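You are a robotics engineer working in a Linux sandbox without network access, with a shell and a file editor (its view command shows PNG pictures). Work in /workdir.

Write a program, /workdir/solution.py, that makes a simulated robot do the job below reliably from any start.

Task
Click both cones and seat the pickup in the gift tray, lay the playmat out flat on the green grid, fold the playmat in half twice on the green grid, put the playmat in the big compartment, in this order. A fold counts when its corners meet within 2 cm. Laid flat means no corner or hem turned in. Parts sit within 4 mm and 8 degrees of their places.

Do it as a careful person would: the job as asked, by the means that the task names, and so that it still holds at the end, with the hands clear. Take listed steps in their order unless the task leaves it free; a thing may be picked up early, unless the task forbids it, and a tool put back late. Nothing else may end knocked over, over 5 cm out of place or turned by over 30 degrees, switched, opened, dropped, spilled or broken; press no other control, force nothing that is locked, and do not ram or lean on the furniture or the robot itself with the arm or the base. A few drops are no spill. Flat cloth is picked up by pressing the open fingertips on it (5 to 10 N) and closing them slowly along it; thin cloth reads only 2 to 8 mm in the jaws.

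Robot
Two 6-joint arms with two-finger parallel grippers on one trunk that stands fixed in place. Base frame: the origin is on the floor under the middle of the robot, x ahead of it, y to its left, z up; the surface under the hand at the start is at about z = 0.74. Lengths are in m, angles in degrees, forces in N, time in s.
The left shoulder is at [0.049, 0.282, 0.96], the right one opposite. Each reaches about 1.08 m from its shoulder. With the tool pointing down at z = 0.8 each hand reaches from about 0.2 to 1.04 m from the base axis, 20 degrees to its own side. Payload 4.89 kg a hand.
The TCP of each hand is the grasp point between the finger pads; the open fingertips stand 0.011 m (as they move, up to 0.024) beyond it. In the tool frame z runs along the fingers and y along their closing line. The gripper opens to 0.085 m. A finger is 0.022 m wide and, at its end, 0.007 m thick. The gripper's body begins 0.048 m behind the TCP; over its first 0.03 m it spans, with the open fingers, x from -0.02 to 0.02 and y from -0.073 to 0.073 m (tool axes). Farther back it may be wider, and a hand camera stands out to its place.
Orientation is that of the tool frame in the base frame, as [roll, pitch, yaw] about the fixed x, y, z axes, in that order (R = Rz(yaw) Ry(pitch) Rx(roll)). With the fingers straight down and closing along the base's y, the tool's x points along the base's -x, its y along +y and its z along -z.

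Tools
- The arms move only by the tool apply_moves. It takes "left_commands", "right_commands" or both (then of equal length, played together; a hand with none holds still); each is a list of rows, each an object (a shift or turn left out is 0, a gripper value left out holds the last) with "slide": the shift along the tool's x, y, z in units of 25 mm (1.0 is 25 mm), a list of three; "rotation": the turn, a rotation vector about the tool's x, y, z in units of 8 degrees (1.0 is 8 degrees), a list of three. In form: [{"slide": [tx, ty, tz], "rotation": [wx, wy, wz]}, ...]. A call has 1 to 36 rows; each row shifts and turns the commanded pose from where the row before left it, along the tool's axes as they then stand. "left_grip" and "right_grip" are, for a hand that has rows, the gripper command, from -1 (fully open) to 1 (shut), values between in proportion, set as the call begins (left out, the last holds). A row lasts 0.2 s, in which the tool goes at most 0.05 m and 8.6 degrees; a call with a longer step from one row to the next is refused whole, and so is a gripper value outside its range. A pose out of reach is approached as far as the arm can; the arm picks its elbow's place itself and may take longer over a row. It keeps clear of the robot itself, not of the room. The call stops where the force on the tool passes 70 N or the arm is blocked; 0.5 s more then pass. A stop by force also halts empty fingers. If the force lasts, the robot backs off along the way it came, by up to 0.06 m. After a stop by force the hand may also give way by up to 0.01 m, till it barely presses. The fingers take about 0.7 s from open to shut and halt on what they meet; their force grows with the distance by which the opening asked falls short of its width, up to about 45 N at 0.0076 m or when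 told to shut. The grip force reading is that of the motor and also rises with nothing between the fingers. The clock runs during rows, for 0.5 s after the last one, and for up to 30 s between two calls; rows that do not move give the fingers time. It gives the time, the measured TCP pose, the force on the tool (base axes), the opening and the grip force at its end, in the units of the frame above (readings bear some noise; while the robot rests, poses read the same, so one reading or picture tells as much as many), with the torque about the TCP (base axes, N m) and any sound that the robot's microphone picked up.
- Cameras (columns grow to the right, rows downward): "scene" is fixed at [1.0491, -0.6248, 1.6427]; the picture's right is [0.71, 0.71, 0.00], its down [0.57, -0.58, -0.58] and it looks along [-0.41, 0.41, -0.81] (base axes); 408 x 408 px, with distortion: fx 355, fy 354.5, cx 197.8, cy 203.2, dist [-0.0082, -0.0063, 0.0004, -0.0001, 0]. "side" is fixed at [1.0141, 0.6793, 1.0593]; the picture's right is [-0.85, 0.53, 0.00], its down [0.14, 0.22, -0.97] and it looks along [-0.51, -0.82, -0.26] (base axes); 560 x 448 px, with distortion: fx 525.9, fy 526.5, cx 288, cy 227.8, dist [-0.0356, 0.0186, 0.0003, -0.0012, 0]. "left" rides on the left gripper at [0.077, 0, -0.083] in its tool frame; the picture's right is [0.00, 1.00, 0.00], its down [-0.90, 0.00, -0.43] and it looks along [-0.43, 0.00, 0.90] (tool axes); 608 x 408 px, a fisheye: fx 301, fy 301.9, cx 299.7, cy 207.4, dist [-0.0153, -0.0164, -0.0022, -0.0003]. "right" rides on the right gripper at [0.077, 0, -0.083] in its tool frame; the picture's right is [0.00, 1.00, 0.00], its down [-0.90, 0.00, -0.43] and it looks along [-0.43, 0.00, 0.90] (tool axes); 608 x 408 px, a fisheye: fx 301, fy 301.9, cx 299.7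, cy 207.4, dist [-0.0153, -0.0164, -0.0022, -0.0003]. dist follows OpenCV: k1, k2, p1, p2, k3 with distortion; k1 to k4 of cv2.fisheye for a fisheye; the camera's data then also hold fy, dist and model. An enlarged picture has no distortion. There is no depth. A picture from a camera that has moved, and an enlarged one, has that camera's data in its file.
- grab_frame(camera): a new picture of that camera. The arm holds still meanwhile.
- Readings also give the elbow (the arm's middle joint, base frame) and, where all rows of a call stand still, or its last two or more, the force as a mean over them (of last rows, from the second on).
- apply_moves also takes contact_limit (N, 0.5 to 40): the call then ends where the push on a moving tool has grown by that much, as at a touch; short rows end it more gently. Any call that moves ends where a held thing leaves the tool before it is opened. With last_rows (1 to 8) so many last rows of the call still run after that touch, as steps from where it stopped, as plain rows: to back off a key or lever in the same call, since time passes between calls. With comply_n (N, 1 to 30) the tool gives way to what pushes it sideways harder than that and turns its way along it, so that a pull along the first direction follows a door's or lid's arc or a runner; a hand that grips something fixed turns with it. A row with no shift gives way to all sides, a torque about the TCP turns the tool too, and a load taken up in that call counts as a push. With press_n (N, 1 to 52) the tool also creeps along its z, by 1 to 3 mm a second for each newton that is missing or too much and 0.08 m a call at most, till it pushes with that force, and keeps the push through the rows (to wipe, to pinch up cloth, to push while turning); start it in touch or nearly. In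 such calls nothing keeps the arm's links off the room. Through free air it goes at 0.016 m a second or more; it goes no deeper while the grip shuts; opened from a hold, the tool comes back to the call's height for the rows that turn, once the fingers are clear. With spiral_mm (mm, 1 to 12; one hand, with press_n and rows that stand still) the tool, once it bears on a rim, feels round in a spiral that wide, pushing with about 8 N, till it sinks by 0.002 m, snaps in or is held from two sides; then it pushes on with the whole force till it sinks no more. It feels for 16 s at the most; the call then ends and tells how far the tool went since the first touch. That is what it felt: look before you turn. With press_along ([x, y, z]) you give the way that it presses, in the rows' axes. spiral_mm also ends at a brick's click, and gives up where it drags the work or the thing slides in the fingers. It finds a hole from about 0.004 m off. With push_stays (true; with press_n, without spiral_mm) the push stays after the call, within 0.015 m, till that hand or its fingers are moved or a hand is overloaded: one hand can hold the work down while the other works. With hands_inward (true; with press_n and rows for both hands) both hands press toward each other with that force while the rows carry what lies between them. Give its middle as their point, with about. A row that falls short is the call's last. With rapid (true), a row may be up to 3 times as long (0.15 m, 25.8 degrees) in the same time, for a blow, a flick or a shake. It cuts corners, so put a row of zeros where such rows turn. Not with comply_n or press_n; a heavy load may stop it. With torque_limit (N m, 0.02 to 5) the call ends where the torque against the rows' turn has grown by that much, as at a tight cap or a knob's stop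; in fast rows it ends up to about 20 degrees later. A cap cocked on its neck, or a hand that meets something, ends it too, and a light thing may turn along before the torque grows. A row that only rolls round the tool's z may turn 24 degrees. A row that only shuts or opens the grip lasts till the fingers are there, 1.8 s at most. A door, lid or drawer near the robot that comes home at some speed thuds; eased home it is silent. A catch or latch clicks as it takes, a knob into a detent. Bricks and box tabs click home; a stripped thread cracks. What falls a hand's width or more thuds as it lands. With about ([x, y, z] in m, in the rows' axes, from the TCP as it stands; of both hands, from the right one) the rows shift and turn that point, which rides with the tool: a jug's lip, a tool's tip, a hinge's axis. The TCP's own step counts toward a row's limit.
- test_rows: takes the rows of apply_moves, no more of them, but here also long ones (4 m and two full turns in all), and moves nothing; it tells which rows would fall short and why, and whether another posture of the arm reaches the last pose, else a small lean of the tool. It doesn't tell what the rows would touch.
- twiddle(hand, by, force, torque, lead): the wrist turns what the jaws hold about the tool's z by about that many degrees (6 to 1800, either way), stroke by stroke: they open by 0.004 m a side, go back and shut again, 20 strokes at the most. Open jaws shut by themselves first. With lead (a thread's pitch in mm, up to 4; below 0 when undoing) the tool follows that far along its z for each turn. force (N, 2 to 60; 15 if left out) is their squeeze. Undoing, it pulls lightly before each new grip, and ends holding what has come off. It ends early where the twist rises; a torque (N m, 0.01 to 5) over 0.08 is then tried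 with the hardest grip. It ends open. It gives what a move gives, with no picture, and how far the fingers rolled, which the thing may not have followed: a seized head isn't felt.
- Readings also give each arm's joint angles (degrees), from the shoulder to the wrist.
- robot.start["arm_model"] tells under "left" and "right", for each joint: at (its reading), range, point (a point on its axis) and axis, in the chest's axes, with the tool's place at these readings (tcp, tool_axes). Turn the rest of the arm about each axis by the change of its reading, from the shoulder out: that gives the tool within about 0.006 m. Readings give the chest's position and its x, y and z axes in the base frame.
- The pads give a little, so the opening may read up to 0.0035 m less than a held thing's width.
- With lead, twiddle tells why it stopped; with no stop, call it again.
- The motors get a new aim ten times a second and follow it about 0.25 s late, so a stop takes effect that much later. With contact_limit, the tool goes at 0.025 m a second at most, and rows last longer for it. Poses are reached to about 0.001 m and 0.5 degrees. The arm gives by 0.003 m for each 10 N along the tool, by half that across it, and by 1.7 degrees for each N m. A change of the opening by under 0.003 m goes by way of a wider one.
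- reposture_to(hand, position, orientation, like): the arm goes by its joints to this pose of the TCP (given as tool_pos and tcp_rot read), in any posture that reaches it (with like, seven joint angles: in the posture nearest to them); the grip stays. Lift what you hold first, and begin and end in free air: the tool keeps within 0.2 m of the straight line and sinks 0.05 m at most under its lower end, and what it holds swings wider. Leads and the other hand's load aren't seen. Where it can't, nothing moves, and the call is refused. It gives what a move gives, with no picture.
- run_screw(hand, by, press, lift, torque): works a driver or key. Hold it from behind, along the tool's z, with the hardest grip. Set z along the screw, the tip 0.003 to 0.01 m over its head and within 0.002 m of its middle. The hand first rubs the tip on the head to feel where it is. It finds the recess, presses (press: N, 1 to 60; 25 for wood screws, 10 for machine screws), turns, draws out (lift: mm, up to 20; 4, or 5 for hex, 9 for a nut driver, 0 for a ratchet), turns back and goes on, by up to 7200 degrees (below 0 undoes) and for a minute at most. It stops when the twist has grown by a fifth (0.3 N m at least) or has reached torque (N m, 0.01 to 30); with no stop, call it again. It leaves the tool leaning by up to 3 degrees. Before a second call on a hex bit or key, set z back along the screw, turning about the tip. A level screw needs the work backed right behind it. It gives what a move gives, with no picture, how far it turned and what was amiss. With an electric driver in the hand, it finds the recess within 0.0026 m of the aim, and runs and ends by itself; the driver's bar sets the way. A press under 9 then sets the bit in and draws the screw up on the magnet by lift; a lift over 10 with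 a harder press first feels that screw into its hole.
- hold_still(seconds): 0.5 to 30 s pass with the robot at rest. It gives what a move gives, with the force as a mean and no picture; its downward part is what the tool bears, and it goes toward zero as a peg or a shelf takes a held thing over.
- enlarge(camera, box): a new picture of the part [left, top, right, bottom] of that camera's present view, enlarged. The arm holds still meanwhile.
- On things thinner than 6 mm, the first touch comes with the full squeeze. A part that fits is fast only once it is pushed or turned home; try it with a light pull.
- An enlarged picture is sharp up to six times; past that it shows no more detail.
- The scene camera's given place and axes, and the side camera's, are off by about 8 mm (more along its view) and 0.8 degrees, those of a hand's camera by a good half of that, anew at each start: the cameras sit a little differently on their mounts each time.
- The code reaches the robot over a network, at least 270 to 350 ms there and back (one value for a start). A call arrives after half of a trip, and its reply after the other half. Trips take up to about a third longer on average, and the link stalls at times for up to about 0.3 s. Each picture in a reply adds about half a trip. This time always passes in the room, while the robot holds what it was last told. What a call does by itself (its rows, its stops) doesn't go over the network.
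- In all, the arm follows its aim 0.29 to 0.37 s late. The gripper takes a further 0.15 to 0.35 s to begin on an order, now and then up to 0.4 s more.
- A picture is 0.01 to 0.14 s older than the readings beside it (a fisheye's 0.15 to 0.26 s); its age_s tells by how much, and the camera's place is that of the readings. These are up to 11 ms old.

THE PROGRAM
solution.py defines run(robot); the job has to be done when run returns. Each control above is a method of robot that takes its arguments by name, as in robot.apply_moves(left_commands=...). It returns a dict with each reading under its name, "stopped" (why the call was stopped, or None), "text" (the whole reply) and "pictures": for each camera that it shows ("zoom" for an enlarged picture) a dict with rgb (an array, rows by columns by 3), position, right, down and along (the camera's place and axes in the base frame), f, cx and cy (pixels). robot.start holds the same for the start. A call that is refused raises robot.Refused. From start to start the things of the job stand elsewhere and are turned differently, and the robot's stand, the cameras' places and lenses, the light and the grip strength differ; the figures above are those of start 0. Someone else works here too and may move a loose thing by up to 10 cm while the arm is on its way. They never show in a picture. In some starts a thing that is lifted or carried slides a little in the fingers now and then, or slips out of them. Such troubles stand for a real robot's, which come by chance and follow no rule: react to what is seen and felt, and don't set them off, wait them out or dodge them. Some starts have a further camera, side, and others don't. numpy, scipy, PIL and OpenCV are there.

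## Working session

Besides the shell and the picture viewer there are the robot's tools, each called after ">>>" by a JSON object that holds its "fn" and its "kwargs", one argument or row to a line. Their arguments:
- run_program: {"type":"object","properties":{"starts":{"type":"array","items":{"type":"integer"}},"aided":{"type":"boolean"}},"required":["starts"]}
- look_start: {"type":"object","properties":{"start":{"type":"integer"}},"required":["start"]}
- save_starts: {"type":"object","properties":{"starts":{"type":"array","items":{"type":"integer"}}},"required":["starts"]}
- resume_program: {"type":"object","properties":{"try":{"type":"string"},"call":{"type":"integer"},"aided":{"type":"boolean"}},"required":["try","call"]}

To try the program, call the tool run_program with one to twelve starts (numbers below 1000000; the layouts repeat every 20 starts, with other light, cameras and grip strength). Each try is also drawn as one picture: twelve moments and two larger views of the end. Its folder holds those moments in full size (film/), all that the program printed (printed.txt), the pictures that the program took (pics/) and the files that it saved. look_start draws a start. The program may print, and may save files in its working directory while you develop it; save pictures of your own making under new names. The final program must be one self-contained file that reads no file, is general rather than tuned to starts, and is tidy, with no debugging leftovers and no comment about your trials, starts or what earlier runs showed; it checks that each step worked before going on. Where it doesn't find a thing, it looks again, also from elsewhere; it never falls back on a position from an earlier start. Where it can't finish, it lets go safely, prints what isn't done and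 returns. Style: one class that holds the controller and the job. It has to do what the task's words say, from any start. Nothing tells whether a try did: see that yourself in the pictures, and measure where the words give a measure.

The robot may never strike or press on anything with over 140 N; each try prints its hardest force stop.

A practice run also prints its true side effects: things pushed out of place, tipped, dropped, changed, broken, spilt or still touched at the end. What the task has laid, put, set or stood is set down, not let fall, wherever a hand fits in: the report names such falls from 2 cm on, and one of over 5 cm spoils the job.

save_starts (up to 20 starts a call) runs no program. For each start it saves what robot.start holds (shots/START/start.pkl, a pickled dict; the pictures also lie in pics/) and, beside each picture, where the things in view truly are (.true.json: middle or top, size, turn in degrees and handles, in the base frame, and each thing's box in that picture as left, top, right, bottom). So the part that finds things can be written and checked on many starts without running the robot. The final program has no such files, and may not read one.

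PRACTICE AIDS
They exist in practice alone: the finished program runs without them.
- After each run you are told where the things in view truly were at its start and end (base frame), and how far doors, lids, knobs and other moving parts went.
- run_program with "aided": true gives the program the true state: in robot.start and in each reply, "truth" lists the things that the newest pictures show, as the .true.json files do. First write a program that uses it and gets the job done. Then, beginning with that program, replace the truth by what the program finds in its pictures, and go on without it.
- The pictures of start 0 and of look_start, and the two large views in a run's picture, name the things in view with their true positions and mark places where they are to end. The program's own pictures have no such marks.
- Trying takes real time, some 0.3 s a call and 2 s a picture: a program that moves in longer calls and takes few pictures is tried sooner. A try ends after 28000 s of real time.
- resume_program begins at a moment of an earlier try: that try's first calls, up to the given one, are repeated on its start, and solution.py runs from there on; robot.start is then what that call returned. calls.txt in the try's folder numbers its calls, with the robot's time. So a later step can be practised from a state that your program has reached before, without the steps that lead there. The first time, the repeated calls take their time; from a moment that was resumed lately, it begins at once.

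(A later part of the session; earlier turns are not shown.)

>>> {"fn": "run_program", "kwargs": {
  "starts": [0,1,4,5,6,7,10,11,13,16,18,19],
  "aided": true
}}

```text
start 0: the program ran to its end; ended at 343 s after 162 calls; force stops 0; side effects: none; picture: runs/033_start0/film.png
truly, at the start (base frame, m): gift tray middle [0.636, -0.456, 0.76], turned -161.0 degrees; mini pickup middle [0.458, 0.245, 0.753], turned -110.0 degrees; traffic cone middle [0.635, -0.048, 0.76], turned 138.0 degrees; traffic cone middle [0.498, 0.142, 0.76], turned -6.0 degrees; playmat middle [0.842, 0.239, 0.76], its own corners [[0.79, 0.345, 0.745], [0.774, 0.167, 0.746], [0.895, 0.133, 0.778], [0.919, 0.321, 0.745]], 29% lying open; green grid top [0.6, -0.09, 0.74], turned 90.0 degrees; big compartment top [0.648, -0.492, 0.744], turned -161.0 degrees; toy tray middle [0.559, 0.29, 0.746], turned -81.0 degrees; mat tray middle [0.841, 0.243, 0.757], turned -101.0 degrees; red plug middle [0.545, 0.483, 0.746], turned 0.0 degrees; green plug middle [0.595, 0.508, 0.746], turned 0.0 degrees; yellow plug middle [0.445, 0.478, 0.746], turned 0.0 degrees; supply switch middle [0.74, 0.57, 0.815], turned to -12.0 degrees (shut -12.0, open 12.0); black plug middle [0.495, 0.525, 0.746], turned 0.0 degrees
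truly, at the end (base frame, m): gift tray middle [0.635, -0.522, 0.76], turned -161.0 degrees; mini pickup middle [0.599, -0.414, 0.775], turned -161.0 degrees; traffic cone middle [0.524, -0.44, 0.79], turned 138.0 degrees; traffic cone middle [0.671, -0.389, 0.79], turned -8.0 degrees; playmat middle [0.668, -0.546, 0.753], its own corners [[0.59, -0.484, 0.745], [0.594, -0.502, 0.745], [0.559, -0.52, 0.749], [0.568, -0.493, 0.751]], 26% lying open; green grid top [0.6, -0.09, 0.74], turned 90.0 degrees; big compartment top [0.648, -0.559, 0.744], turned -161.0 degrees; yellow plug middle [0.445, 0.478, 0.746], turned 0.0 degrees; black plug middle [0.495, 0.525, 0.746], turned 0.0 degrees; red plug middle [0.545, 0.483, 0.746], turned 0.0 degrees; green plug middle [0.595, 0.508, 0.746], turned 0.0 degrees; toy tray middle [0.559, 0.29, 0.746], turned -81.0 degrees; supply switch middle [0.74, 0.57, 0.815], turned to -12.0 degrees (shut -12.0, open 12.0)
truly, parts that move: supply switch turns from -12 (shut) to 12 (open) degrees: -12 at the start, -12 to -12 on the way, -12 at the end

start 1: the program ran to its end; ended at 359 s after 167 calls; force stops 0; side effects: none; picture: runs/033_start1/film.png
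truly, at the start (base frame, m): gift tray middle [0.74, -0.462, 0.76], turned -163.0 degrees; mini pickup middle [0.562, 0.309, 0.753], turned 61.0 degrees; traffic cone middle [0.689, -0.042, 0.76], turned -100.0 degrees; traffic cone middle [0.58, 0.043, 0.76], turned -3.0 degrees; playmat middle [0.843, 0.22, 0.76], its own corners [[0.8, 0.329, 0.745], [0.768, 0.154, 0.746], [0.886, 0.109, 0.778], [0.926, 0.294, 0.745]], 29% lying open; green grid top [0.7, -0.09, 0.74], turned 90.0 degrees; big compartment top [0.751, -0.499, 0.744], turned -163.0 degrees; toy tray middle [0.662, 0.254, 0.746], turned -88.0 degrees; red plug middle [0.645, 0.482, 0.746], turned 0.0 degrees; yellow plug middle [0.545, 0.477, 0.746], turned 0.0 degrees; mat tray middle [0.842, 0.223, 0.757], turned -106.0 degrees; green plug middle [0.695, 0.507, 0.746], turned 0.0 degrees; black plug middle [0.595, 0.525, 0.746], turned 0.0 degrees; supply switch middle [0.841, 0.57, 0.815], turned to -12.0 degrees (shut -12.0, open 12.0)
truly, at the end (base frame, m): gift tray middle [0.739, -0.518, 0.76], turned -163.0 degrees; mini pickup middle [0.706, -0.409, 0.775], turned -163.0 degrees; traffic cone middle [0.781, -0.386, 0.79], turned -101.0 degrees; traffic cone middle [0.632, -0.431, 0.79], turned -7.0 degrees; playmat middle [0.765, -0.544, 0.753], its own corners [[0.651, -0.49, 0.745], [0.726, -0.49, 0.745], [0.708, -0.456, 0.745], [0.666, -0.501, 0.748]], 28% lying open; green grid top [0.7, -0.09, 0.74], turned 90.0 degrees; big compartment top [0.751, -0.555, 0.744], turned -163.0 degrees; yellow plug middle [0.545, 0.477, 0.746], turned 0.0 degrees; black plug middle [0.595, 0.525, 0.746], turned 0.0 degrees; red plug middle [0.645, 0.482, 0.746], turned 0.0 degrees; green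 plug middle [0.695, 0.507, 0.746], turned 0.0 degrees; toy tray middle [0.662, 0.254, 0.746], turned -88.0 degrees
truly, parts that move: supply switch turns from -12 (shut) to 12 (open) degrees: -12 at the start, -12 to -12 on the way, -12 at the end; mailer front wall turns from 90 (shut) to 0 (open) degrees: 0 at the start, 0 to 0 on the way, 0 at the end

start 4: the program ran to its end; ended at 191 s after 111 calls; force stops 0; side effects: none; picture: runs/033_start4/film.png
truly, at the start (base frame, m): gift tray middle [0.599, -0.481, 0.76], turned -149.0 degrees; mini pickup middle [0.625, 0.15, 0.753], turned -100.0 degrees; traffic cone middle [0.472, 0.492, 0.76], turned 62.0 degrees; traffic cone middle [0.623, 0.017, 0.76], turned -91.0 degrees; playmat middle [0.78, 0.327, 0.76], its own corners [[0.709, 0.421, 0.745], [0.726, 0.243, 0.746], [0.852, 0.232, 0.778], [0.84, 0.421, 0.745]], 29% lying open; green grid top [0.6, 0.01, 0.74], turned 90.0 degrees; big compartment top [0.619, -0.514, 0.744], turned -149.0 degrees; toy tray middle [0.507, 0.379, 0.746], turned -70.0 degrees; mat tray middle [0.779, 0.33, 0.757], turned -90.0 degrees; red plug middle [0.545, 0.582, 0.746], turned 0.0 degrees; yellow plug middle [0.445, 0.577, 0.746], turned 0.0 degrees; green plug middle [0.595, 0.607, 0.746], turned 0.0 degrees; black plug middle [0.495, 0.625, 0.746], turned 0.0 degrees
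truly, at the end (base frame, m): gift tray middle [0.598, -0.481, 0.76], turned -149.0 degrees; mini pickup middle [0.54, -0.385, 0.775], turned -150.0 degrees; traffic cone middle [0.472, -0.423, 0.79], turned 136.0 degrees; traffic cone middle [0.606, -0.344, 0.79], turned -91.0 degrees; playmat middle [0.78, 0.327, 0.76], its own corners [[0.709, 0.421, 0.745], [0.726, 0.243, 0.746], [0.852, 0.232, 0.778], [0.84, 0.421, 0.745]], 29% lying open; green grid top [0.6, 0.01, 0.74], turned 90.0 degrees; big compartment top [0.617, -0.515, 0.744], turned -149.0 degrees; toy tray middle [0.507, 0.379, 0.746], turned -70.0 degrees; mat tray middle [0.779, 0.33, 0.757], turned -90.0 degrees; red plug middle [0.545, 0.582, 0.746], turned 0.0 degrees; green plug middle [0.595, 0.607, 0.746], turned 0.0 degrees; yellow plug middle [0.445, 0.577, 0.746], turned 0.0 degrees; black plug middle [0.495, 0.625, 0.746], turned 0.0 degrees; supply switch middle [0.741, 0.67, 0.815], turned to -12.0 degrees (shut -12.0, open 12.0)
truly, parts that move: supply switch turns from -12 (shut) to 12 (open) degrees: -12 at the start, -12 to -12 on the way, -12 at the end
EXC RuntimeError: the playmat was not found

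start 5: the program ran to its end; ended at 398 s after 188 calls; force stops 0; side effects: none; picture: runs/033_start5/film.png
truly, at the start (base frame, m): gift tray middle [0.533, -0.251, 0.76], turned 43.0 degrees; mini pickup middle [0.515, 0.097, 0.753], turned 82.0 degrees; traffic cone middle [0.506, 0.02, 0.76], turned 158.0 degrees; traffic cone middle [0.511, 0.424, 0.764], turned -141.0 degrees; playmat middle [0.743, 0.285, 0.76], its own corners [[0.74, 0.403, 0.745], [0.651, 0.248, 0.746], [0.747, 0.166, 0.778], [0.846, 0.327, 0.745]], 29% lying open; green grid top [0.55, 0.01, 0.74], turned 90.0 degrees; big compartment top [0.507, -0.223, 0.744], turned 43.0 degrees; supply switch middle [0.691, 0.67, 0.815], turned to -12.0 degrees (shut -12.0, open 12.0); green plug middle [0.545, 0.607, 0.746], turned 0.0 degrees; toy tray middle [0.496, 0.355, 0.746], turned -84.0 degrees; red plug middle [0.495, 0.582, 0.746], turned 0.0 degrees; mat tray middle [0.744, 0.288, 0.757], turned -125.0 degrees; black plug middle [0.445, 0.625, 0.746], turned 0.0 degrees; yellow plug middle [0.395, 0.577, 0.746], turned 0.0 degrees
truly, at the end (base frame, m): gift tray middle [0.533, -0.431, 0.76], turned 42.0 degrees; mini pickup middle [0.61, -0.514, 0.775], turned 42.0 degrees; traffic cone middle [0.667, -0.463, 0.79], turned -178.0 degrees; traffic cone middle [0.552, -0.568, 0.79], turned 140.0 degrees; playmat middle [0.526, -0.391, 0.753], its own corners [[0.416, -0.37, 0.745], [0.464, -0.341, 0.745], [0.419, -0.374, 0.748], [0.43, -0.401, 0.749]], 28% lying open; green grid top [0.55, 0.01, 0.74], turned 90.0 degrees; big compartment top [0.507, -0.403, 0.744], turned 42.0 degrees; yellow plug middle [0.395, 0.577, 0.746], turned 0.0 degrees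; red plug middle [0.495, 0.582, 0.746], turned 0.0 degrees; black plug middle [0.445, 0.625, 0.746], turned 0.0 degrees; green plug middle [0.545, 0.607, 0.746], turned 0.0 degrees; toy tray middle [0.496, 0.355, 0.746], turned -84.0 degrees; supply switch middle [0.691, 0.67, 0.815], turned to -12.0 degrees (shut -12.0, open 12.0)
truly, parts that move: supply switch turns from -12 (shut) to 12 (open) degrees: -12 at the start, -12 to -12 on the way, -12 at the end

start 6: the program ran to its end; ended at 186 s after 95 calls; force stops 0; side effects: none; picture: runs/033_start6/film.png
truly, at the start (base frame, m): gift tray middle [0.682, -0.251, 0.76], turned -31.0 degrees; mini pickup middle [0.471, 0.204, 0.753], turned -97.0 degrees; traffic cone middle [0.629, -0.016, 0.76], turned -57.0 degrees; traffic cone middle [0.513, 0.023, 0.76], turned 76.0 degrees; playmat middle [0.857, 0.272, 0.76], its own corners [[0.796, 0.373, 0.745], [0.795, 0.194, 0.746], [0.919, 0.17, 0.778], [0.926, 0.36, 0.745]], 29% lying open; green grid top [0.65, -0.04, 0.74], turned 90.0 degrees; big compartment top [0.702, -0.218, 0.744], turned -31.0 degrees; toy tray middle [0.601, 0.331, 0.746], turned -78.0 degrees; mat tray middle [0.856, 0.275, 0.757], turned -96.0 degrees; yellow plug middle [0.495, 0.527, 0.746], turned 0.0 degrees; red plug middle [0.595, 0.532, 0.746], turned 0.0 degrees
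truly, at the end (base frame, m): gift tray middle [0.679, -0.479, 0.76], turned -31.0 degrees; mini pickup middle [0.62, -0.578, 0.775], turned -31.0 degrees; traffic cone middle [0.553, -0.537, 0.79], turned -59.0 degrees; traffic cone middle [0.687, -0.617, 0.79], turned 75.0 degrees; playmat middle [0.857, 0.272, 0.76], its own corners [[0.796, 0.373, 0.745], [0.795, 0.194, 0.746], [0.919, 0.17, 0.778], [0.926, 0.36, 0.745]], 29% lying open; green grid top [0.65, -0.04, 0.74], turned 90.0 degrees; big compartment top [0.699, -0.446, 0.744], turned -31.0 degrees; toy tray middle [0.601, 0.331, 0.746], turned -78.0 degrees; mat tray middle [0.856, 0.275, 0.757], turned -96.0 degrees; red plug middle [0.595, 0.532, 0.746], turned 0.0 degrees; green plug middle [0.645, 0.557, 0.746], turned 0.0 degrees; yellow plug middle [0.495, 0.527, 0.746], turned 0.0 degrees; black plug middle [0.545, 0.575, 0.746], turned 0.0 degrees; supply switch middle [0.791, 0.62, 0.815], turned to -12.0 degrees (shut -12.0, open 12.0)
truly, parts that move: supply switch turns from -12 (shut) to 12 (open) degrees: -12 at the start, -12 to -12 on the way, -12 at the end
EXC RuntimeError: the playmat was not found

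start 7: the program ran to its end; ended at 152 s after 87 calls; force stops 0; side effects: none; picture: runs/033_start7/film.png
truly, at the start (base frame, m): gift tray middle [0.651, -0.385, 0.76], turned 20.0 degrees; mini pickup middle [0.582, -0.022, 0.753], turned -90.0 degrees; traffic cone middle [0.669, -0.146, 0.76], turned -173.0 degrees; traffic cone middle [0.611, -0.144, 0.76], turned -142.0 degrees; playmat middle [0.863, 0.142, 0.76], its own corners [[0.829, 0.255, 0.745], [0.784, 0.082, 0.746], [0.898, 0.028, 0.778], [0.952, 0.21, 0.745]], 29% lying open; green grid top [0.65, -0.14, 0.74], turned 90.0 degrees; big compartment top [0.638, -0.349, 0.744], turned 20.0 degrees; toy tray middle [0.64, 0.241, 0.746], turned -86.0 degrees; mat tray middle [0.863, 0.145, 0.757], turned -110.0 degrees
truly, at the end (base frame, m): gift tray middle [0.653, -0.573, 0.76], turned 21.0 degrees; mini pickup middle [0.695, -0.678, 0.775], turned 21.0 degrees; traffic cone middle [0.621, -0.708, 0.79], turned -170.0 degrees; traffic cone middle [0.766, -0.652, 0.79], turned -140.0 degrees; playmat middle [0.863, 0.142, 0.76], its own corners [[0.829, 0.255, 0.745], [0.784, 0.082, 0.746], [0.898, 0.028, 0.778], [0.952, 0.21, 0.745]], 29% lying open; green grid top [0.65, -0.14, 0.74], turned 90.0 degrees; big compartment top [0.639, -0.537, 0.744], turned 21.0 degrees; toy tray middle [0.64, 0.241, 0.746], turned -86.0 degrees; mat tray middle [0.863, 0.145, 0.757], turned -110.0 degrees; red plug middle [0.595, 0.433, 0.746], turned 0.0 degrees; green plug middle [0.645, 0.458, 0.746], turned 0.0 degrees; yellow plug middle [0.495, 0.428, 0.746], turned 0.0 degrees; black plug middle [0.545, 0.475, 0.746], turned 0.0 degrees; supply switch middle [0.79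, 0.52, 0.815], turned to -12.0 degrees (shut -12.0, open 12.0)
truly, parts that move: supply switch turns from -12 (shut) to 12 (open) degrees: -12 at the start, -12 to -12 on the way, -12 at the end
EXC RuntimeError: the playmat was not found

start 10: the program ran to its end; ended at 312 s after 149 calls; force stops 0; side effects: none; picture: runs/033_start10/film.png
truly, at the start (base frame, m): gift tray middle [0.651, -0.315, 0.76], turned -24.0 degrees; mini pickup middle [0.51, 0.494, 0.753], turned 16.0 degrees; traffic cone middle [0.51, 0.03, 0.76], turned 170.0 degrees; traffic cone middle [0.508, 0.175, 0.76], turned 120.0 degrees; playmat middle [0.864, 0.277, 0.76], its own corners [[0.77, 0.347, 0.745], [0.837, 0.181, 0.746], [0.96, 0.206, 0.778], [0.895, 0.384, 0.745]], 29% lying open; green grid top [0.65, 0.01, 0.74], turned 90.0 degrees; big compartment top [0.666, -0.28, 0.744], turned -24.0 degrees; toy tray middle [0.604, 0.321, 0.746], turned -70.0 degrees; red plug middle [0.595, 0.582, 0.746], turned 0.0 degrees; yellow plug middle [0.495, 0.577, 0.746], turned 0.0 degrees; green plug middle [0.645, 0.607, 0.746], turned 0.0 degrees; black plug middle [0.545, 0.625, 0.746], turned 0.0 degrees; supply switch middle [0.791, 0.67, 0.815], turned to -12.0 degrees (shut -12.0, open 12.0); mat tray middle [0.862, 0.279, 0.757], turned -74.0 degrees
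truly, at the end (base frame, m): gift tray middle [0.652, -0.423, 0.76], turned -25.0 degrees; mini pickup middle [0.604, -0.529, 0.775], turned -24.0 degrees; traffic cone middle [0.675, -0.559, 0.79], turned 169.0 degrees; traffic cone middle [0.533, -0.494, 0.79], turned 119.0 degrees; playmat middle [0.695, -0.043, 0.745], its own corners [[0.863, 0.11, 0.746], [0.532, 0.074, 0.752], [0.54, -0.203, 0.75], [0.846, -0.12, 0.741]], 82% lying open; green grid top [0.65, 0.01, 0.74], turned 90.0 degrees; big compartment top [0.668, -0.388, 0.744], turned -25.0 degrees; toy tray middle [0.604, 0.321, 0.746], turned -70.0 degrees; mat tray middle [0.862, 0.279, 0.757], turned -74.0 degrees
truly, parts that move: supply switch turns from -12 (shut) to 12 (open) degrees: -12 at the start, -12 to -12 on the way, -12 at the end

start 11: the program ran to its end; ended at 366 s after 165 calls; force stops 0; side effects: none; picture: runs/033_start11/film.png
truly, at the start (base frame, m): gift tray middle [0.643, -0.152, 0.76], turned 164.0 degrees; mini pickup middle [0.64, 0.133, 0.753], turned -46.0 degrees; traffic cone middle [0.708, 0.174, 0.76], turned 160.0 degrees; traffic cone middle [0.547, 0.268, 0.76], turned -67.0 degrees; playmat middle [0.921, 0.222, 0.76], its own corners [[0.885, 0.335, 0.745], [0.843, 0.161, 0.746], [0.957, 0.109, 0.778], [1.008, 0.292, 0.745]], 29% lying open; green grid top [0.7, -0.04, 0.74], turned 90.0 degrees; big compartment top [0.633, -0.189, 0.744], turned 164.0 degrees; toy tray middle [0.683, 0.326, 0.746], turned -85.0 degrees; red plug middle [0.645, 0.533, 0.746], turned 0.0 degrees; yellow plug middle [0.545, 0.528, 0.746], turned 0.0 degrees; green plug middle [0.695, 0.558, 0.746], turned 0.0 degrees; black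 plug middle [0.595, 0.575, 0.746], turned 0.0 degrees; supply switch middle [0.84, 0.62, 0.815], turned to -12.0 degrees (shut -12.0, open 12.0); mat tray middle [0.921, 0.226, 0.757], turned -109.0 degrees
truly, at the end (base frame, m): gift tray middle [0.644, -0.467, 0.76], turned 164.0 degrees; mini pickup middle [0.675, -0.358, 0.775], turned 164.0 degrees; traffic cone middle [0.6, -0.336, 0.79], turned 127.0 degrees; traffic cone middle [0.75, -0.378, 0.79], turned -67.0 degrees; playmat middle [0.62, -0.501, 0.76], its own corners [[0.586, -0.395, 0.746], [0.615, -0.482, 0.745], [0.606, -0.468, 0.752], [0.527, -0.486, 0.788]], 27% lying open; green grid top [0.7, -0.04, 0.74], turned 90.0 degrees; big compartment top [0.634, -0.504, 0.744], turned 164.0 degrees; yellow plug middle [0.545, 0.528, 0.746], turned 0.0 degrees; black plug middle [0.595, 0.575, 0.746], turned 0.0 degrees; red plug middle [0.645, 0.533, 0.746], turned 0.0 degrees; green plug middle [0.695, 0.558, 0.746], turned 0.0 degrees; toy tray middle [0.683, 0.326, 0.746], turned -85.0 degrees
truly, parts that move: supply switch turns from -12 (shut) to 12 (open) degrees: -12 at the start, -12 to -12 on the way, -12 at the end

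start 13: the program ran to its end; ended at 221 s after 115 calls; force stops 0; side effects: none; picture: runs/033_start13/film.png
truly, at the start (base frame, m): gift tray middle [0.679, -0.476, 0.76], turned -108.0 degrees; mini pickup middle [0.532, 0.322, 0.753], turned -39.0 degrees; traffic cone middle [0.452, -0.113, 0.76], turned 28.0 degrees; traffic cone middle [0.642, -0.022, 0.76], turned 37.0 degrees; playmat middle [0.749, 0.145, 0.76], its own corners [[0.692, 0.249, 0.745], [0.683, 0.07, 0.746], [0.805, 0.041, 0.778], [0.822, 0.229, 0.745]], 28% lying open; green grid top [0.6, -0.14, 0.74], turned 90.0 degrees; big compartment top [0.715, -0.488, 0.744], turned -108.0 degrees; toy tray middle [0.544, 0.163, 0.746], turned -87.0 degrees; mat tray middle [0.748, 0.148, 0.757], turned -99.0 degrees; red plug middle [0.545, 0.433, 0.746], turned 0.0 degrees; green plug middle [0.595, 0.458, 0.746], turned 0.0 degrees; yellow plug middle [0.445, 0.428, 0.746], turned 0.0 degrees; supply switch middle [0.74, 0.52, 0.815], turned to -12.0 degrees (shut -12.0, open 12.0); black plug middle [0.495, 0.475, 0.746], turned 0.0 degrees
truly, at the end (base frame, m): gift tray middle [0.678, -0.549, 0.76], turned -108.0 degrees; mini pickup middle [0.57, -0.512, 0.775], turned -108.0 degrees; traffic cone middle [0.594, -0.439, 0.79], turned 27.0 degrees; traffic cone middle [0.545, -0.587, 0.79], turned 44.0 degrees; playmat middle [0.749, 0.145, 0.76], its own corners [[0.692, 0.249, 0.745], [0.683, 0.07, 0.746], [0.805, 0.041, 0.778], [0.822, 0.229, 0.745]], 28% lying open; green grid top [0.6, -0.14, 0.74], turned 90.0 degrees; big compartment top [0.715, -0.561, 0.744], turned -108.0 degrees; toy tray middle [0.544, 0.163, 0.746], turned -87.0 degrees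; mat tray middle [0.748, 0.148, 0.757], turned -99.0 degrees; red plug middle [0.545, 0.433, 0.746], turned 0.0 degrees; green plug middle [0.595, 0.458, 0.746], turned 0.0 degrees; yellow plug middle [0.445, 0.428, 0.746], turned 0.0 degrees; black plug middle [0.495, 0.475, 0.746], turned 0.0 degrees; supply switch middle [0.74, 0.52, 0.815], turned to -12.0 degrees (shut -12.0, open 12.0)
truly, parts that move: supply switch turns from -12 (shut) to 12 (open) degrees: -12 at the start, -12 to -12 on the way, -12 at the end
EXC RuntimeError: the playmat was not found

start 16: the program ran to its end; ended at 211 s after 110 calls; force stops 0; side effects: none; picture: runs/033_start16/film.png
truly, at the start (base frame, m): gift tray middle [0.657, -0.196, 0.76], turned -171.0 degrees; mini pickup middle [0.496, 0.271, 0.753], turned -15.0 degrees; traffic cone middle [0.673, 0.199, 0.76], turned 109.0 degrees; traffic cone middle [0.483, -0.048, 0.76], turned 108.0 degrees; playmat middle [0.888, 0.286, 0.76], its own corners [[0.792, 0.355, 0.745], [0.861, 0.19, 0.746], [0.984, 0.216, 0.778], [0.918, 0.393, 0.745]], 29% lying open; green grid top [0.65, 0.01, 0.74], turned 90.0 degrees; big compartment top [0.663, -0.234, 0.744], turned -171.0 degrees; toy tray middle [0.628, 0.345, 0.746], turned -81.0 degrees; mat tray middle [0.886, 0.288, 0.757], turned -73.0 degrees; red plug middle [0.595, 0.582, 0.746], turned 0.0 degrees; yellow plug middle [0.495, 0.577, 0.746], turned 0.0 degrees; green plug middle [0.645, 0.607, 0.746], turned 0.0 degrees
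truly, at the end (base frame, m): gift tray middle [0.658, -0.404, 0.76], turned -172.0 degrees; mini pickup middle [0.643, -0.292, 0.775], turned -172.0 degrees; traffic cone middle [0.565, -0.303, 0.79], turned 118.0 degrees; traffic cone middle [0.719, -0.28, 0.79], turned 105.0 degrees; playmat middle [0.888, 0.286, 0.76], its own corners [[0.792, 0.355, 0.745], [0.861, 0.19, 0.746], [0.984, 0.216, 0.778], [0.918, 0.393, 0.745]], 29% lying open; green grid top [0.65, 0.01, 0.74], turned 90.0 degrees; big compartment top [0.664, -0.442, 0.744], turned -172.0 degrees; toy tray middle [0.628, 0.345, 0.746], turned -81.0 degrees; mat tray middle [0.886, 0.288, 0.757], turned -73.0 degrees; red plug middle [0.595, 0.582, 0.746], turned 0.0 degrees; green plug middle [0.645, 0.607, 0.746], turned 0.0 degrees; yellow plug middle [0.495, 0.577, 0.746], turned 0.0 degrees; black plug middle [0.545, 0.625, 0.746], turned 0.0 degrees; supply switch middle [0.791, 0.67, 0.815], turned to -12.0 degrees (shut -12.0, open 12.0)
truly, parts that move: supply switch turns from -12 (shut) to 12 (open) degrees: -12 at the start, -12 to -12 on the way, -12 at the end
EXC RuntimeError: the playmat was not found

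start 18: the program ran to its end; ended at 173 s after 93 calls; force stops 0; side effects: none; picture: runs/033_start18/film.png
truly, at the start (base frame, m): gift tray middle [0.571, -0.51, 0.76], turned -77.0 degrees; mini pickup middle [0.542, -0.018, 0.753], turned -29.0 degrees; traffic cone middle [0.418, -0.051, 0.76], turned -96.0 degrees; traffic cone middle [0.475, 0.314, 0.764], turned -24.0 degrees; playmat middle [0.719, 0.188, 0.76], its own corners [[0.628, 0.262, 0.745], [0.687, 0.094, 0.746], [0.811, 0.113, 0.778], [0.755, 0.293, 0.745]], 29% lying open; green grid top [0.55, -0.09, 0.74], turned 90.0 degrees; big compartment top [0.608, -0.501, 0.744], turned -77.0 degrees; mat tray middle [0.717, 0.19, 0.757], turned -76.0 degrees; toy tray middle [0.498, 0.282, 0.746], turned -74.0 degrees; supply switch middle [0.691, 0.57, 0.815], turned to -12.0 degrees (shut -12.0, open 12.0); green plug middle [0.545, 0.507, 0.746], turned 0.0 degrees; red plug middle [0.495, 0.482, 0.746], turned 0.0 degrees
truly, at the end (base frame, m): gift tray middle [0.571, -0.51, 0.76], turned -77.0 degrees; mini pickup middle [0.461, -0.535, 0.775], turned -77.0 degrees; traffic cone middle [0.477, -0.611, 0.79], turned -96.0 degrees; traffic cone middle [0.442, -0.459, 0.79], turned 31.0 degrees; playmat middle [0.719, 0.188, 0.76], its own corners [[0.628, 0.262, 0.745], [0.687, 0.094, 0.746], [0.811, 0.113, 0.778], [0.755, 0.293, 0.745]], 29% lying open; green grid top [0.55, -0.09, 0.74], turned 90.0 degrees; big compartment top [0.609, -0.501, 0.744], turned -77.0 degrees; toy tray middle [0.498, 0.282, 0.746], turned -74.0 degrees; mat tray middle [0.717, 0.19, 0.757], turned -76.0 degrees; red plug middle [0.495, 0.482, 0.746], turned 0.0 degrees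; green plug middle [0.545, 0.507, 0.746], turned 0.0 degrees; yellow plug middle [0.395, 0.477, 0.746], turned 0.0 degrees; black plug middle [0.445, 0.525, 0.746], turned 0.0 degrees; supply switch middle [0.691, 0.57, 0.815], turned to -12.0 degrees (shut -12.0, open 12.0)
truly, parts that move: supply switch turns from -12 (shut) to 12 (open) degrees: -12 at the start, -12 to -12 on the way, -12 at the end
EXC RuntimeError: the playmat was not found

start 19: the program ran to its end; ended at 171 s after 92 calls; force stops 0; side effects: none; picture: runs/033_start19/film.png
truly, at the start (base frame, m): gift tray middle [0.73, -0.484, 0.76], turned -173.0 degrees; mini pickup middle [0.669, 0.293, 0.757], turned -95.0 degrees; traffic cone middle [0.67, 0.211, 0.764], turned -77.0 degrees; traffic cone middle [0.578, 0.064, 0.76], turned -94.0 degrees; playmat middle [0.887, 0.205, 0.76], its own corners [[0.864, 0.321, 0.745], [0.802, 0.153, 0.746], [0.91, 0.089, 0.778], [0.981, 0.264, 0.745]], 29% lying open; green grid top [0.7, -0.09, 0.74], turned 90.0 degrees; big compartment top [0.734, -0.523, 0.744], turned -173.0 degrees; toy tray middle [0.673, 0.295, 0.746], turned -80.0 degrees; mat tray middle [0.887, 0.208, 0.757], turned -116.0 degrees; yellow plug middle [0.545, 0.478, 0.746], turned 0.0 degrees; red plug middle [0.645, 0.483, 0.746], turned 0.0 degrees; green plug middle [0.695, 0.508, 0.746], turned 0.0 degrees; black plug middle [0.595, 0.525, 0.746], turned 0.0 degrees
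truly, at the end (base frame, m): gift tray middle [0.729, -0.485, 0.76], turned -173.0 degrees; mini pickup middle [0.715, -0.372, 0.775], turned -173.0 degrees; traffic cone middle [0.792, -0.362, 0.79], turned -77.0 degrees; traffic cone middle [0.637, -0.381, 0.79], turned -94.0 degrees; playmat middle [0.887, 0.205, 0.76], its own corners [[0.864, 0.321, 0.745], [0.802, 0.153, 0.746], [0.91, 0.089, 0.778], [0.981, 0.264, 0.745]], 29% lying open; green grid top [0.7, -0.09, 0.74], turned 90.0 degrees; big compartment top [0.733, -0.523, 0.744], turned -173.0 degrees; toy tray middle [0.673, 0.295, 0.746], turned -80.0 degrees; mat tray middle [0.887, 0.208, 0.757], turned -116.0 degrees; red plug middle [0.645, 0.483, 0.746], turned 0.0 degrees; green plug middle [0.695, 0.508, 0.746], turned 0.0 degrees; yellow plug middle [0.545, 0.478, 0.746], turned 0.0 degrees; black plug middle [0.595, 0.525, 0.746], turned 0.0 degrees; supply switch middle [0.84, 0.57, 0.815], turned to -12.0 degrees (shut -12.0, open 12.0)
truly, parts that move: supply switch turns from -12 (shut) to 12 (open) degrees: -12 at the start, -12 to -12 on the way, -12 at the end
EXC RuntimeError: the playmat was not found
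```

```bash
cd /workdir; for s in 0 1 5 10 11; do echo == $s; awk '/STATE rigid/{f=1} f' runs/033_start$s/log.txt | sed -E 's/ F \[[^]]*\]//; s/\["stopped.*/STOP/' | grep -v "fold line\|STATE\|call .* pic\|wall r\|slid" | cut -c1-150; done; grep -c SLIP runs/033*/log.txt | tr '\n' ' '; grep -h "spiral\|fallen" runs/033*/log.txt | cut -c1-100
```

```text
== 0
162.2 heap [  0.85037959   0.23837814 -10.95407104] [ 0.84087002  0.23708999 -8.13007355]
174.5 heap left [0.8373, 0.1727, 0.7898, 78.8, 0.0, 0.0] w 0.0024 gf 11.4 []
181.1 towed left [0.4247, -0.1313, 0.7903, -0.1, -0.1, 0.0002] w 0.0024 gf 11.3 []
     gaps {'AB': 309, 'AC': 254, 'AD': 230, 'BC': 69, 'BD': 285, 'CD': 218}
188.0 flatness [ 0.59  -0.112 34.902] [0.349 0.224] 0.474 [0.017 0.058 0.056 0.003] -0.001
202.4 shut 0.040 left [0.6581, 0.0529, 0.7665, -28.2003, -0.2299, -0.2171] w 0.0055 gf 10.1 []
202.4 shut 0.040 right [0.7138, -0.1345, 0.7654, 73.499, 0.174, -0.4687] w 0.0027 gf 6.7 []
210.8 stretched 0.112 left [0.3123, -0.0045, 1.1444, -45.0999, 0.0002, 0.1414] w 0.0028 gf 0.4 STOP
210.8 stretched 0.112 right [0.3126, -0.2319, 1.1485, 44.9997, -0.2121, 0.3536] w 0.0027 gf 6.0 STOP
     gaps {'AB': 325, 'AC': 400, 'AD': 192, 'BC': 296, 'BD': 394, 'CD': 311}
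     gaps {'AB': 327, 'AC': 410, 'AD': 217, 'BC': 295, 'BD': 410, 'CD': 317}
224.7 smoothed left [0.7747, 0.001, 0.7636, -45.0003, -0.3536, -0.2121] w 0.0412 gf 1.7 []
224.7 smoothed right [0.7752, -0.242, 0.7639, 45.1, 0.2125, -0.2118] w 0.0402 gf 0.4 []
     gaps {'AB': 343, 'AC': 441, 'AD': 255, 'BC': 294, 'BD': 432, 'CD': 337}
229.5 flatness [ 0.644 -0.138  2.885] [0.363 0.3  ] 0.936 [0.06  0.043 0.046 0.057] 0.021
     gaps {'AB': 343, 'AC': 441, 'AD': 255, 'BC': 294, 'BD': 432, 'CD': 337}
248.1 shut 0.045 left [0.6419, -0.0049, 0.7656, -89.5002, 0.1017, -0.1991] w 0.0024 gf 44.2 []
248.1 shut 0.045 right [0.6443, -0.2715, 0.7654, 90.8003, 0.1972, 0.2028] w 0.0025 gf 18.2 []
     gaps {'AB': 16, 'AC': 305, 'AD': 277, 'BC': 292, 'BD': 264, 'CD': 41}
     gaps {'AB': 24, 'AC': 320, 'AD': 287, 'BC': 298, 'BD': 264, 'CD': 43}
     gaps {'AB': 23, 'AC': 318, 'AD': 286, 'BC': 297, 'BD': 264, 'CD': 41}
     gaps {'AB': 23, 'AC': 318, 'AD': 286, 'BC': 297, 'BD': 264, 'CD': 41}
289.3 shut 0.050 left [0.5624, -0.0446, 0.7668, -93.299, -0.4166, -0.2765] w 0.0061 gf 16.5 []
289.3 shut 0.050 right [0.5564, -0.1846, 0.7693, 87.0998, 0.1947, -0.11] w 0.0051 gf 32.8 []
     gaps {'AB': 28, 'AC': 47, 'AD': 49, 'BC': 42, 'BD': 32, 'CD': 26}
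     gaps {'AB': 5, 'AC': 35, 'AD': 22, 'BC': 38, 'BD': 19, 'CD': 34}
     gaps {'AB': 5, 'AC': 37, 'AD': 23, 'BC': 40, 'BD': 21, 'CD': 35}
321.7 shut 0.050 right [0.6463, -0.1206, 0.7671, 90.0997, 0.2003, -0.1997] w 0.0035 gf 44.7 []
     gaps {'AB': 39, 'AC': 45, 'AD': 32, 'BC': 59, 'BD': 62, 'CD': 23}
{'AB': 18, 'AC': 48, 'AD': 25, 'BC': 40, 'BD': 28, 'CD': 29}
wall 1064 Tue Dec 22 16:07:35 2026
== 1
173.7 heap [  0.84589165   0.2239411  -16.46001434] [  0.84031087   0.21518643 -11.56013489]
185.7 heap left [0.827, 0.1606, 0.7845, 73.8007, -0.4399, -0.0805] w 0.0031 gf 6.0 []
192.2 towed left [0.5237, -0.1307, 0.7834, -0.1, -0.1, 0.0002] w 0.0023 gf 5.6 []
     gaps {'AB': 299, 'AC': 319, 'AD': 177, 'BC': 19, 'BD': 273, 'CD': 287}
198.7 flatness [ 0.652 -0.085 32.823] [0.34  0.185] 0.432 [0.029 0.05  0.066 0.01 ] -0.001
212.6 shut 0.040 left [0.7381, 0.0539, 0.7654, -23.7003, -0.2122, -0.2345] w 0.0 gf 1.8 []
212.6 shut 0.040 right [0.7904, -0.077, 0.7654, 78.9, -0.0578, -0.2944] w 0.0035 gf 3.8 []
224.6 shut 0.045 left [0.7382, 0.0542, 0.7653, -23.1, -0.1962, -0.4599] w 0.0029 gf 6.4 []
233.6 stretched 0.117 left [0.4121, -0.0002, 1.1471, -45.1998, -0.07, 0.2124] w 0.0023 gf 5.3 STOP
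233.6 stretched 0.117 right [0.4124, -0.2391, 1.147, 44.7999, 0.0005, 0.1414] w 0.0028 gf 3.6 STOP
     gaps {'AB': 312, 'AC': 410, 'AD': 223, 'BC': 294, 'BD': 397, 'CD': 311}
     gaps {'AB': 321, 'AC': 436, 'AD': 260, 'BC': 293, 'BD': 413, 'CD': 324}
248.8 smoothed left [0.8721, 0.0068, 0.7641, -45.0, 0.2121, -0.2121] w 0.0411 gf 1.0 []
248.8 smoothed right [0.8731, -0.249, 0.7637, 44.9, -0.0708, -0.0706] w 0.0407 gf 1.4 []
     gaps {'AB': 337, 'AC': 457, 'AD': 294, 'BC': 291, 'BD': 441, 'CD': 344}
253.6 flatness [ 0.739 -0.13   0.18 ] [0.357 0.309] 0.949 [0.059 0.048 0.052 0.059] 0.018
     gaps {'AB': 337, 'AC': 457, 'AD': 294, 'BC': 291, 'BD': 441, 'CD': 344}
271.1 shut 0.045 left [0.7446, 0.0005, 0.7656, 87.5, -0.0087, -0.1998] w 0.003 gf 7.1 []
271.1 shut 0.045 right [0.7331, -0.2671, 0.7656, 87.7003, -0.112, -0.2957] w 0.0029 gf 8.3 []
     gaps {'AB': 34, 'AC': 302, 'AD': 294, 'BC': 291, 'BD': 286, 'CD': 21}
     gaps {'AB': 29, 'AC': 301, 'AD': 293, 'BC': 293, 'BD': 287, 'CD': 23}
     gaps {'AB': 29, 'AC': 299, 'AD': 292, 'BC': 291, 'BD': 286, 'CD': 23}
     gaps {'AB': 29, 'AC': 299, 'AD': 292, 'BC': 291, 'BD': 286, 'CD': 23}
306.4 shut 0.050 left [0.6635, -0.0389, 0.7665, -92.4991, -0.5082, -0.178] w 0.0098 gf 23.2 []
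306.4 shut 0.050 right [0.6577, -0.1842, 0.7667, 87.6993, 0.1838, -0.4077] w 0.004 gf 24.1 []
     gaps {'AB': 29, 'AC': 50, 'AD': 63, 'BC': 39, 'BD': 66, 'CD': 39}
     gaps {'AB': 25, 'AC': 36, 'AD': 43, 'BC': 11, 'BD': 59, 'CD': 66}
     gaps {'AB': 28, 'AC': 34, 'AD': 45, 'BC': 12, 'BD': 64, 'CD': 64}
337.6 shut 0.050 right [0.7463, -0.1259, 0.7677, 90.1996, 0.5003, -0.0983] w 0.0072 gf 24.1 []
     gaps {'AB': 48, 'AC': 88, 'AD': 36, 'BC': 83, 'BD': 55, 'CD': 65}
{'AB': 75, 'AC': 66, 'AD': 19, 'BC': 38, 'BD': 61, 'CD': 62}
wall 1039 Tue Dec 22 16:07:06 2026
== 5
184.8 heap [  0.74885535   0.28344846 -34.82447815] [  0.74120229   0.28262362 -32.00537872]
196.1 heap left [0.7105, 0.2291, 0.786, 55.4, 0.1646, -0.1136] w 0.0025 gf 6.5 []
202.4 towed left [0.375, -0.0316, 0.7865, 0.2, -0.0007, 0.2] w 0.0025 gf 6.3 []
     gaps {'AB': 329, 'AC': 297, 'AD': 193, 'BC': 35, 'BD': 292, 'CD': 259}
208.7 flatness [ 0.494  0.025 17.103] [0.328 0.23 ] 0.431 [0.017 0.027 0.065 0.013] -0.001
222.6 shut 0.050 left [0.6021, 0.1531, 0.7658, -29.6997, -0.0618, -0.3101] w 0.0032 gf 8.8 []
222.6 shut 0.050 right [0.6465, -0.0185, 0.766, 56.4, 0.1666, -0.1107] w 0.0033 gf 33.1 []
230.1 stretched 0.093 left [0.2612, 0.0739, 1.1468, -44.8993, 0.1407, 0.4245] w 0.0025 gf 5.9 STOP
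230.1 stretched 0.093 right [0.2627, -0.116, 1.1485, 45.2003, -0.2828, -0.001] w 0.0033 gf 32.6 STOP
     gaps {'AB': 280, 'AC': 396, 'AD': 172, 'BC': 284, 'BD': 337, 'CD': 307}
     gaps {'AB': 293, 'AC': 417, 'AD': 177, 'BC': 286, 'BD': 318, 'CD': 298}
245.0 smoothed left [0.7291, 0.0912, 0.7622, -44.8, -0.071, 0.0705] w 0.0507 gf 1.4 []
245.0 smoothed right [0.7276, -0.1305, 0.7622, 44.5003, 0.3554, 0.209] w 0.0514 gf 2.6 []
     gaps {'AB': 334, 'AC': 424, 'AD': 199, 'BC': 288, 'BD': 365, 'CD': 299}
249.6 flatness [ 0.602 -0.051  0.   ] [0.354 0.286] 0.736 [0.052 0.009 0.059 0.057] -0.001
263.7 shut 0.050 left [0.4615, 0.0677, 0.7652, 43.2001, 0.1414, -0.0044] w 0.003 gf 6.3 []
263.7 shut 0.050 right [0.752, 0.0633, 0.7654, -57.3, -0.2161, 0.3366] w 0.0074 gf 19.9 []
273.8 stretched 0.155 left [0.3622, -0.3049, 1.1478, 44.9024, -1.1328, -0.8466] w 0.003 gf 6.0 STOP
273.8 stretched 0.155 right [0.677, -0.3066, 1.1478, -44.6997, 0.1399, 0.2836] w 0.0071 gf 18.7 STOP
     gaps {'AB': 290, 'AC': 415, 'AD': 247, 'BC': 243, 'BD': 391, 'CD': 354}
     gaps {'AB': 322, 'AC': 447, 'AD': 277, 'BC': 249, 'BD': 407, 'CD': 354}
288.3 smoothed left [0.3487, 0.125, 0.762, 45.1007, -0.424, -0.1422] w 0.0503 gf 2.0 []
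288.3 smoothed right [0.6912, 0.1256, 0.762, -45.3, -0.1407, 0.1422] w 0.0508 gf 2.3 []
     gaps {'AB': 341, 'AC': 451, 'AD': 286, 'BC': 281, 'BD': 444, 'CD': 352}
293.3 flatness [0.52  0.017 4.531] [0.363 0.298] 0.935 [0.055 0.057 0.055 0.053] 0.021
     gaps {'AB': 341, 'AC': 451, 'AD': 286, 'BC': 281, 'BD': 444, 'CD': 352}
310.4 shut 0.045 left [0.5154, 0.1428, 0.7657, 92.4, 0.0126, -0.2997] w 0.0025 gf 31.5 []
310.4 shut 0.045 right [0.526, -0.1175, 0.7655, 92.4995, 0.2129, -0.291] w 0.0029 gf 8.2 []
     gaps {'AB': 12, 'AC': 295, 'AD': 288, 'BC': 286, 'BD': 280, 'CD': 13}
     gaps {'AB': 8, 'AC': 300, 'AD': 293, 'BC': 293, 'BD': 287, 'CD': 15}
     gaps {'AB': 9, 'AC': 299, 'AD': 292, 'BC': 291, 'BD': 285, 'CD': 16}
     gaps {'AB': 9, 'AC': 299, 'AD': 292, 'BC': 291, 'BD': 285, 'CD': 16}
346.8 shut 0.050 left [0.5181, 0.0631, 0.7668, -93.399, -0.2352, -0.5871] w 0.0064 gf 9.4 []
346.8 shut 0.050 right [0.5094, -0.088, 0.7662, 86.8997, 0.1889, -0.2105] w 0.0052 gf 6.2 []
     gaps {'AB': 36, 'AC': 30, 'AD': 28, 'BC': 43, 'BD': 57, 'CD': 26}
     gaps {'AB': 36, 'AC': 10, 'AD': 25, 'BC': 44, 'BD': 58, 'CD': 25}
     gaps {'AB': 36, 'AC': 10, 'AD': 25, 'BC': 45, 'BD': 58, 'CD': 24}
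377.3 shut 0.050 right [0.5865, -0.0127, 0.7669, 90.0, 0.4, -0.0] w 0.0032 gf 33.1 []
     gaps {'AB': 34, 'AC': 42, 'AD': 39, 'BC': 63, 'BD': 69, 'CD': 30}
{'AB': 56, 'AC': 6, 'AD': 34, 'BC': 56, 'BD': 69, 'CD': 29}
wall 1226 Tue Dec 22 16:10:16 2026
== 10
190.6 heap [ 0.87255722  0.27791131 16.85838127] [ 0.86536431  0.27188009 19.65380859]
203.6 heap left [0.8926, 0.2095, 0.7899, 106.6, -0.1917, -0.0571] w 0.0027 gf 13.9 []
210.2 towed left [0.4747, -0.0326, 0.7907, -0.1999, 0.0997, -0.1003] w 0.0027 gf 13.1 []
     gaps {'AB': 274, 'AC': 276, 'AD': 133, 'BC': 7, 'BD': 258, 'CD': 261}
216.9 flatness [ 0.615  0.005 25.201] [0.341 0.159] 0.372 [0.    0.039 0.051 0.005] -0.001
227.5 shut 0.050 left [0.7228, 0.1209, 0.7692, -26.7997, 0.2227, -0.2245] w 0.003 gf 38.2 []
240.9 shut 0.050 right [0.761, 0.0097, 0.7663, 76.5, 0.0972, -0.0233] w 0.0028 gf 8.3 []
249.4 stretched 0.095 left [0.3605, 0.0766, 1.1478, -44.6005, -0.354, 0.0682] w 0.003 gf 38.1 STOP
249.4 stretched 0.095 right [0.3635, -0.1173, 1.1444, 45.4005, 0.4925, 0.357] w 0.0025 gf 7.2 STOP
     gaps {'AB': 296, 'AC': 389, 'AD': 177, 'BC': 273, 'BD': 373, 'CD': 327}
     gaps {'AB': 305, 'AC': 404, 'AD': 169, 'BC': 273, 'BD': 365, 'CD': 333}
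264.1 smoothed left [0.8234, 0.0858, 0.7621, -45.2997, -0.1399, 0.2836] w 0.0497 gf 2.2 []
264.1 smoothed right [0.8251, -0.1331, 0.7628, 44.7993, 0.1399, -0.4248] w 0.0511 gf 3.0 []
     gaps {'AB': 315, 'AC': 425, 'AD': 206, 'BC': 273, 'BD': 384, 'CD': 342}
268.9 flatness [ 0.67  -0.028  9.219] [0.352 0.286] 0.787 [0.052 0.034 0.041 0.049] -0.001
282.8 shut 0.050 left [0.8039, 0.0657, 0.7655, -58.2995, -0.0125, -0.3603] w 0.0108 gf 37.8 []
282.8 shut 0.050 right [0.8326, -0.1019, 0.7656, 66.3982, 0.5213, -0.5552] w 0.0047 gf 6.2 []
291.8 stretched 0.089 left [0.3641, 0.0717, 1.1489, -45.4014, -0.7041, 0.4292] w 0.0023 gf 7.8 STOP
291.8 stretched 0.089 right [0.3641, -0.1112, 1.1483, 45.5, 0.2804, 0.2853] w 0.0033 gf 37.6 STOP
     gaps {'AB': 270, 'AC': 406, 'AD': 204, 'BC': 281, 'BD': 342, 'CD': 308}
     gaps {'AB': 278, 'AC': 421, 'AD': 225, 'BC': 282, 'BD': 353, 'CD': 314}
306.1 smoothed left [0.8244, 0.0889, 0.7621, -44.301, 0.4941, 0.0767] w 0.0507 gf 2.5 []
306.1 smoothed right [0.8242, -0.1286, 0.7622, 44.8003, -0.2828, 0.001] w 0.0503 gf 1.6 []
     gaps {'AB': 333, 'AC': 450, 'AD': 231, 'BC': 277, 'BD': 369, 'CD': 317}
311.0 flatness [ 0.699 -0.046  4.263] [0.352 0.293] 0.797 [0.059 0.021 0.056 0.05 ] -0.001
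wall 815 Tue Dec 22 16:02:26 2026
== 11
184.7 heap [  0.92851841   0.2215523  -19.44004059] [  0.91997296   0.21850795 -16.38952637]
197.2 heap left [0.9066, 0.1593, 0.7843, 70.4995, -0.216, 0.2887] w 0.0025 gf 7.5 []
203.4 towed left [0.5237, -0.0808, 0.7838, 0.0998, -0.1998, -0.1003] w 0.0025 gf 7.0 []
     gaps {'AB': 319, 'AC': 303, 'AD': 166, 'BC': 20, 'BD': 292, 'CD': 277}
210.2 flatness [ 0.663 -0.04  31.912] [0.356 0.178] 0.431 [0.018 0.045 0.064 0.   ] -0.001
225.4 shut 0.050 left [0.7574, 0.0938, 0.7655, -30.399, -0.1311, -0.6187] w 0.0023 gf 6.7 []
225.4 shut 0.050 right [0.7967, -0.0309, 0.7669, 81.2002, -0.1294, -0.1823] w 0.0041 gf 10.1 []
234.4 stretched 0.109 left [0.4145, 0.041, 1.1484, -44.8997, -0.2128, 0.3532] w 0.0023 gf 6.5 STOP
234.4 stretched 0.109 right [0.4116, -0.1807, 1.1469, 44.9998, -0.0707, 0.2121] w 0.0032 gf 7.4 STOP
     gaps {'AB': 299, 'AC': 396, 'AD': 212, 'BC': 295, 'BD': 395, 'CD': 312}
     gaps {'AB': 280, 'AC': 389, 'AD': 237, 'BC': 295, 'BD': 393, 'CD': 298}
250.1 smoothed left [0.8763, 0.0516, 0.7624, -45.2997, 0.214, 0.3524] w 0.0507 gf 1.9 []
250.1 smoothed right [0.8784, -0.1934, 0.7622, 44.9003, 0.2826, -0.1419] w 0.0504 gf 1.5 []
     gaps {'AB': 339, 'AC': 457, 'AD': 286, 'BC': 295, 'BD': 432, 'CD': 334}
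255.0 flatness [ 0.73  -0.081  0.372] [0.355 0.307] 0.942 [0.058 0.044 0.058 0.057] 0.023
     gaps {'AB': 339, 'AC': 457, 'AD': 286, 'BC': 295, 'BD': 432, 'CD': 334}
274.1 shut 0.045 left [0.7337, 0.0509, 0.7658, 88.2, -0.1, 0.0031] w 0.003 gf 4.5 []
274.1 shut 0.045 right [0.7235, -0.2163, 0.7655, 87.8997, -0.3961, 0.1146] w 0.0023 gf 34.9 []
     gaps {'AB': 24, 'AC': 313, 'AD': 286, 'BC': 292, 'BD': 265, 'CD': 38}
     gaps {'AB': 28, 'AC': 323, 'AD': 294, 'BC': 297, 'BD': 267, 'CD': 38}
     gaps {'AB': 28, 'AC': 318, 'AD': 290, 'BC': 293, 'BD': 264, 'CD': 36}
     gaps {'AB': 28, 'AC': 318, 'AD': 290, 'BC': 293, 'BD': 264, 'CD': 36}
313.8 shut 0.050 left [0.6617, 0.0082, 0.7665, -92.9, -0.2996, 0.0152] w 0.0044 gf 3.9 []
313.8 shut 0.050 right [0.6542, -0.1332, 0.7661, 87.6, -0.0126, -0.2997] w 0.004 gf 9.5 []
     gaps {'AB': 109, 'AC': 106, 'AD': 169, 'BC': 28, 'BD': 93, 'CD': 76}
     gaps {'AB': 134, 'AC': 138, 'AD': 154, 'BC': 40, 'BD': 112, 'CD': 73}
     gaps {'AB': 135, 'AC': 142, 'AD': 160, 'BC': 39, 'BD': 107, 'CD': 69}
345.7 shut 0.050 right [0.7245, -0.082, 0.7668, 90.1003, -0.1996, -0.2003] w 0.0026 gf 34.8 []
     gaps {'AB': 83, 'AC': 116, 'AD': 136, 'BC': 60, 'BD': 118, 'CD': 105}
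{'AB': 92, 'AC': 76, 'AD': 116, 'BC': 18, 'BD': 98, 'CD': 89}
wall 1093 Tue Dec 22 16:07:03 2026
runs/033_start0/log.txt:0 runs/033_start1/log.txt:0 runs/033_start10/log.txt:0 runs/033_start11/log.txt:0 runs/033_start13/log.txt:1 runs/033_start16/log.txt:1 runs/033_start18/log.txt:1 runs/033_start19/log.txt:0 runs/033_start4/log.txt:0 runs/033_start5/log.txt:0 runs/033_start6/log.txt:0 runs/033_start7/log.txt:0 120.4 fallen pickup [ 0.6349 -0.0344  0.74  ] 98.1 1.0 [True, False, False, False, False]
93.0 fallen pickup [0.47   0.2053 0.74  ] -6.1 0.00099 [False, False, True, False, False]
```

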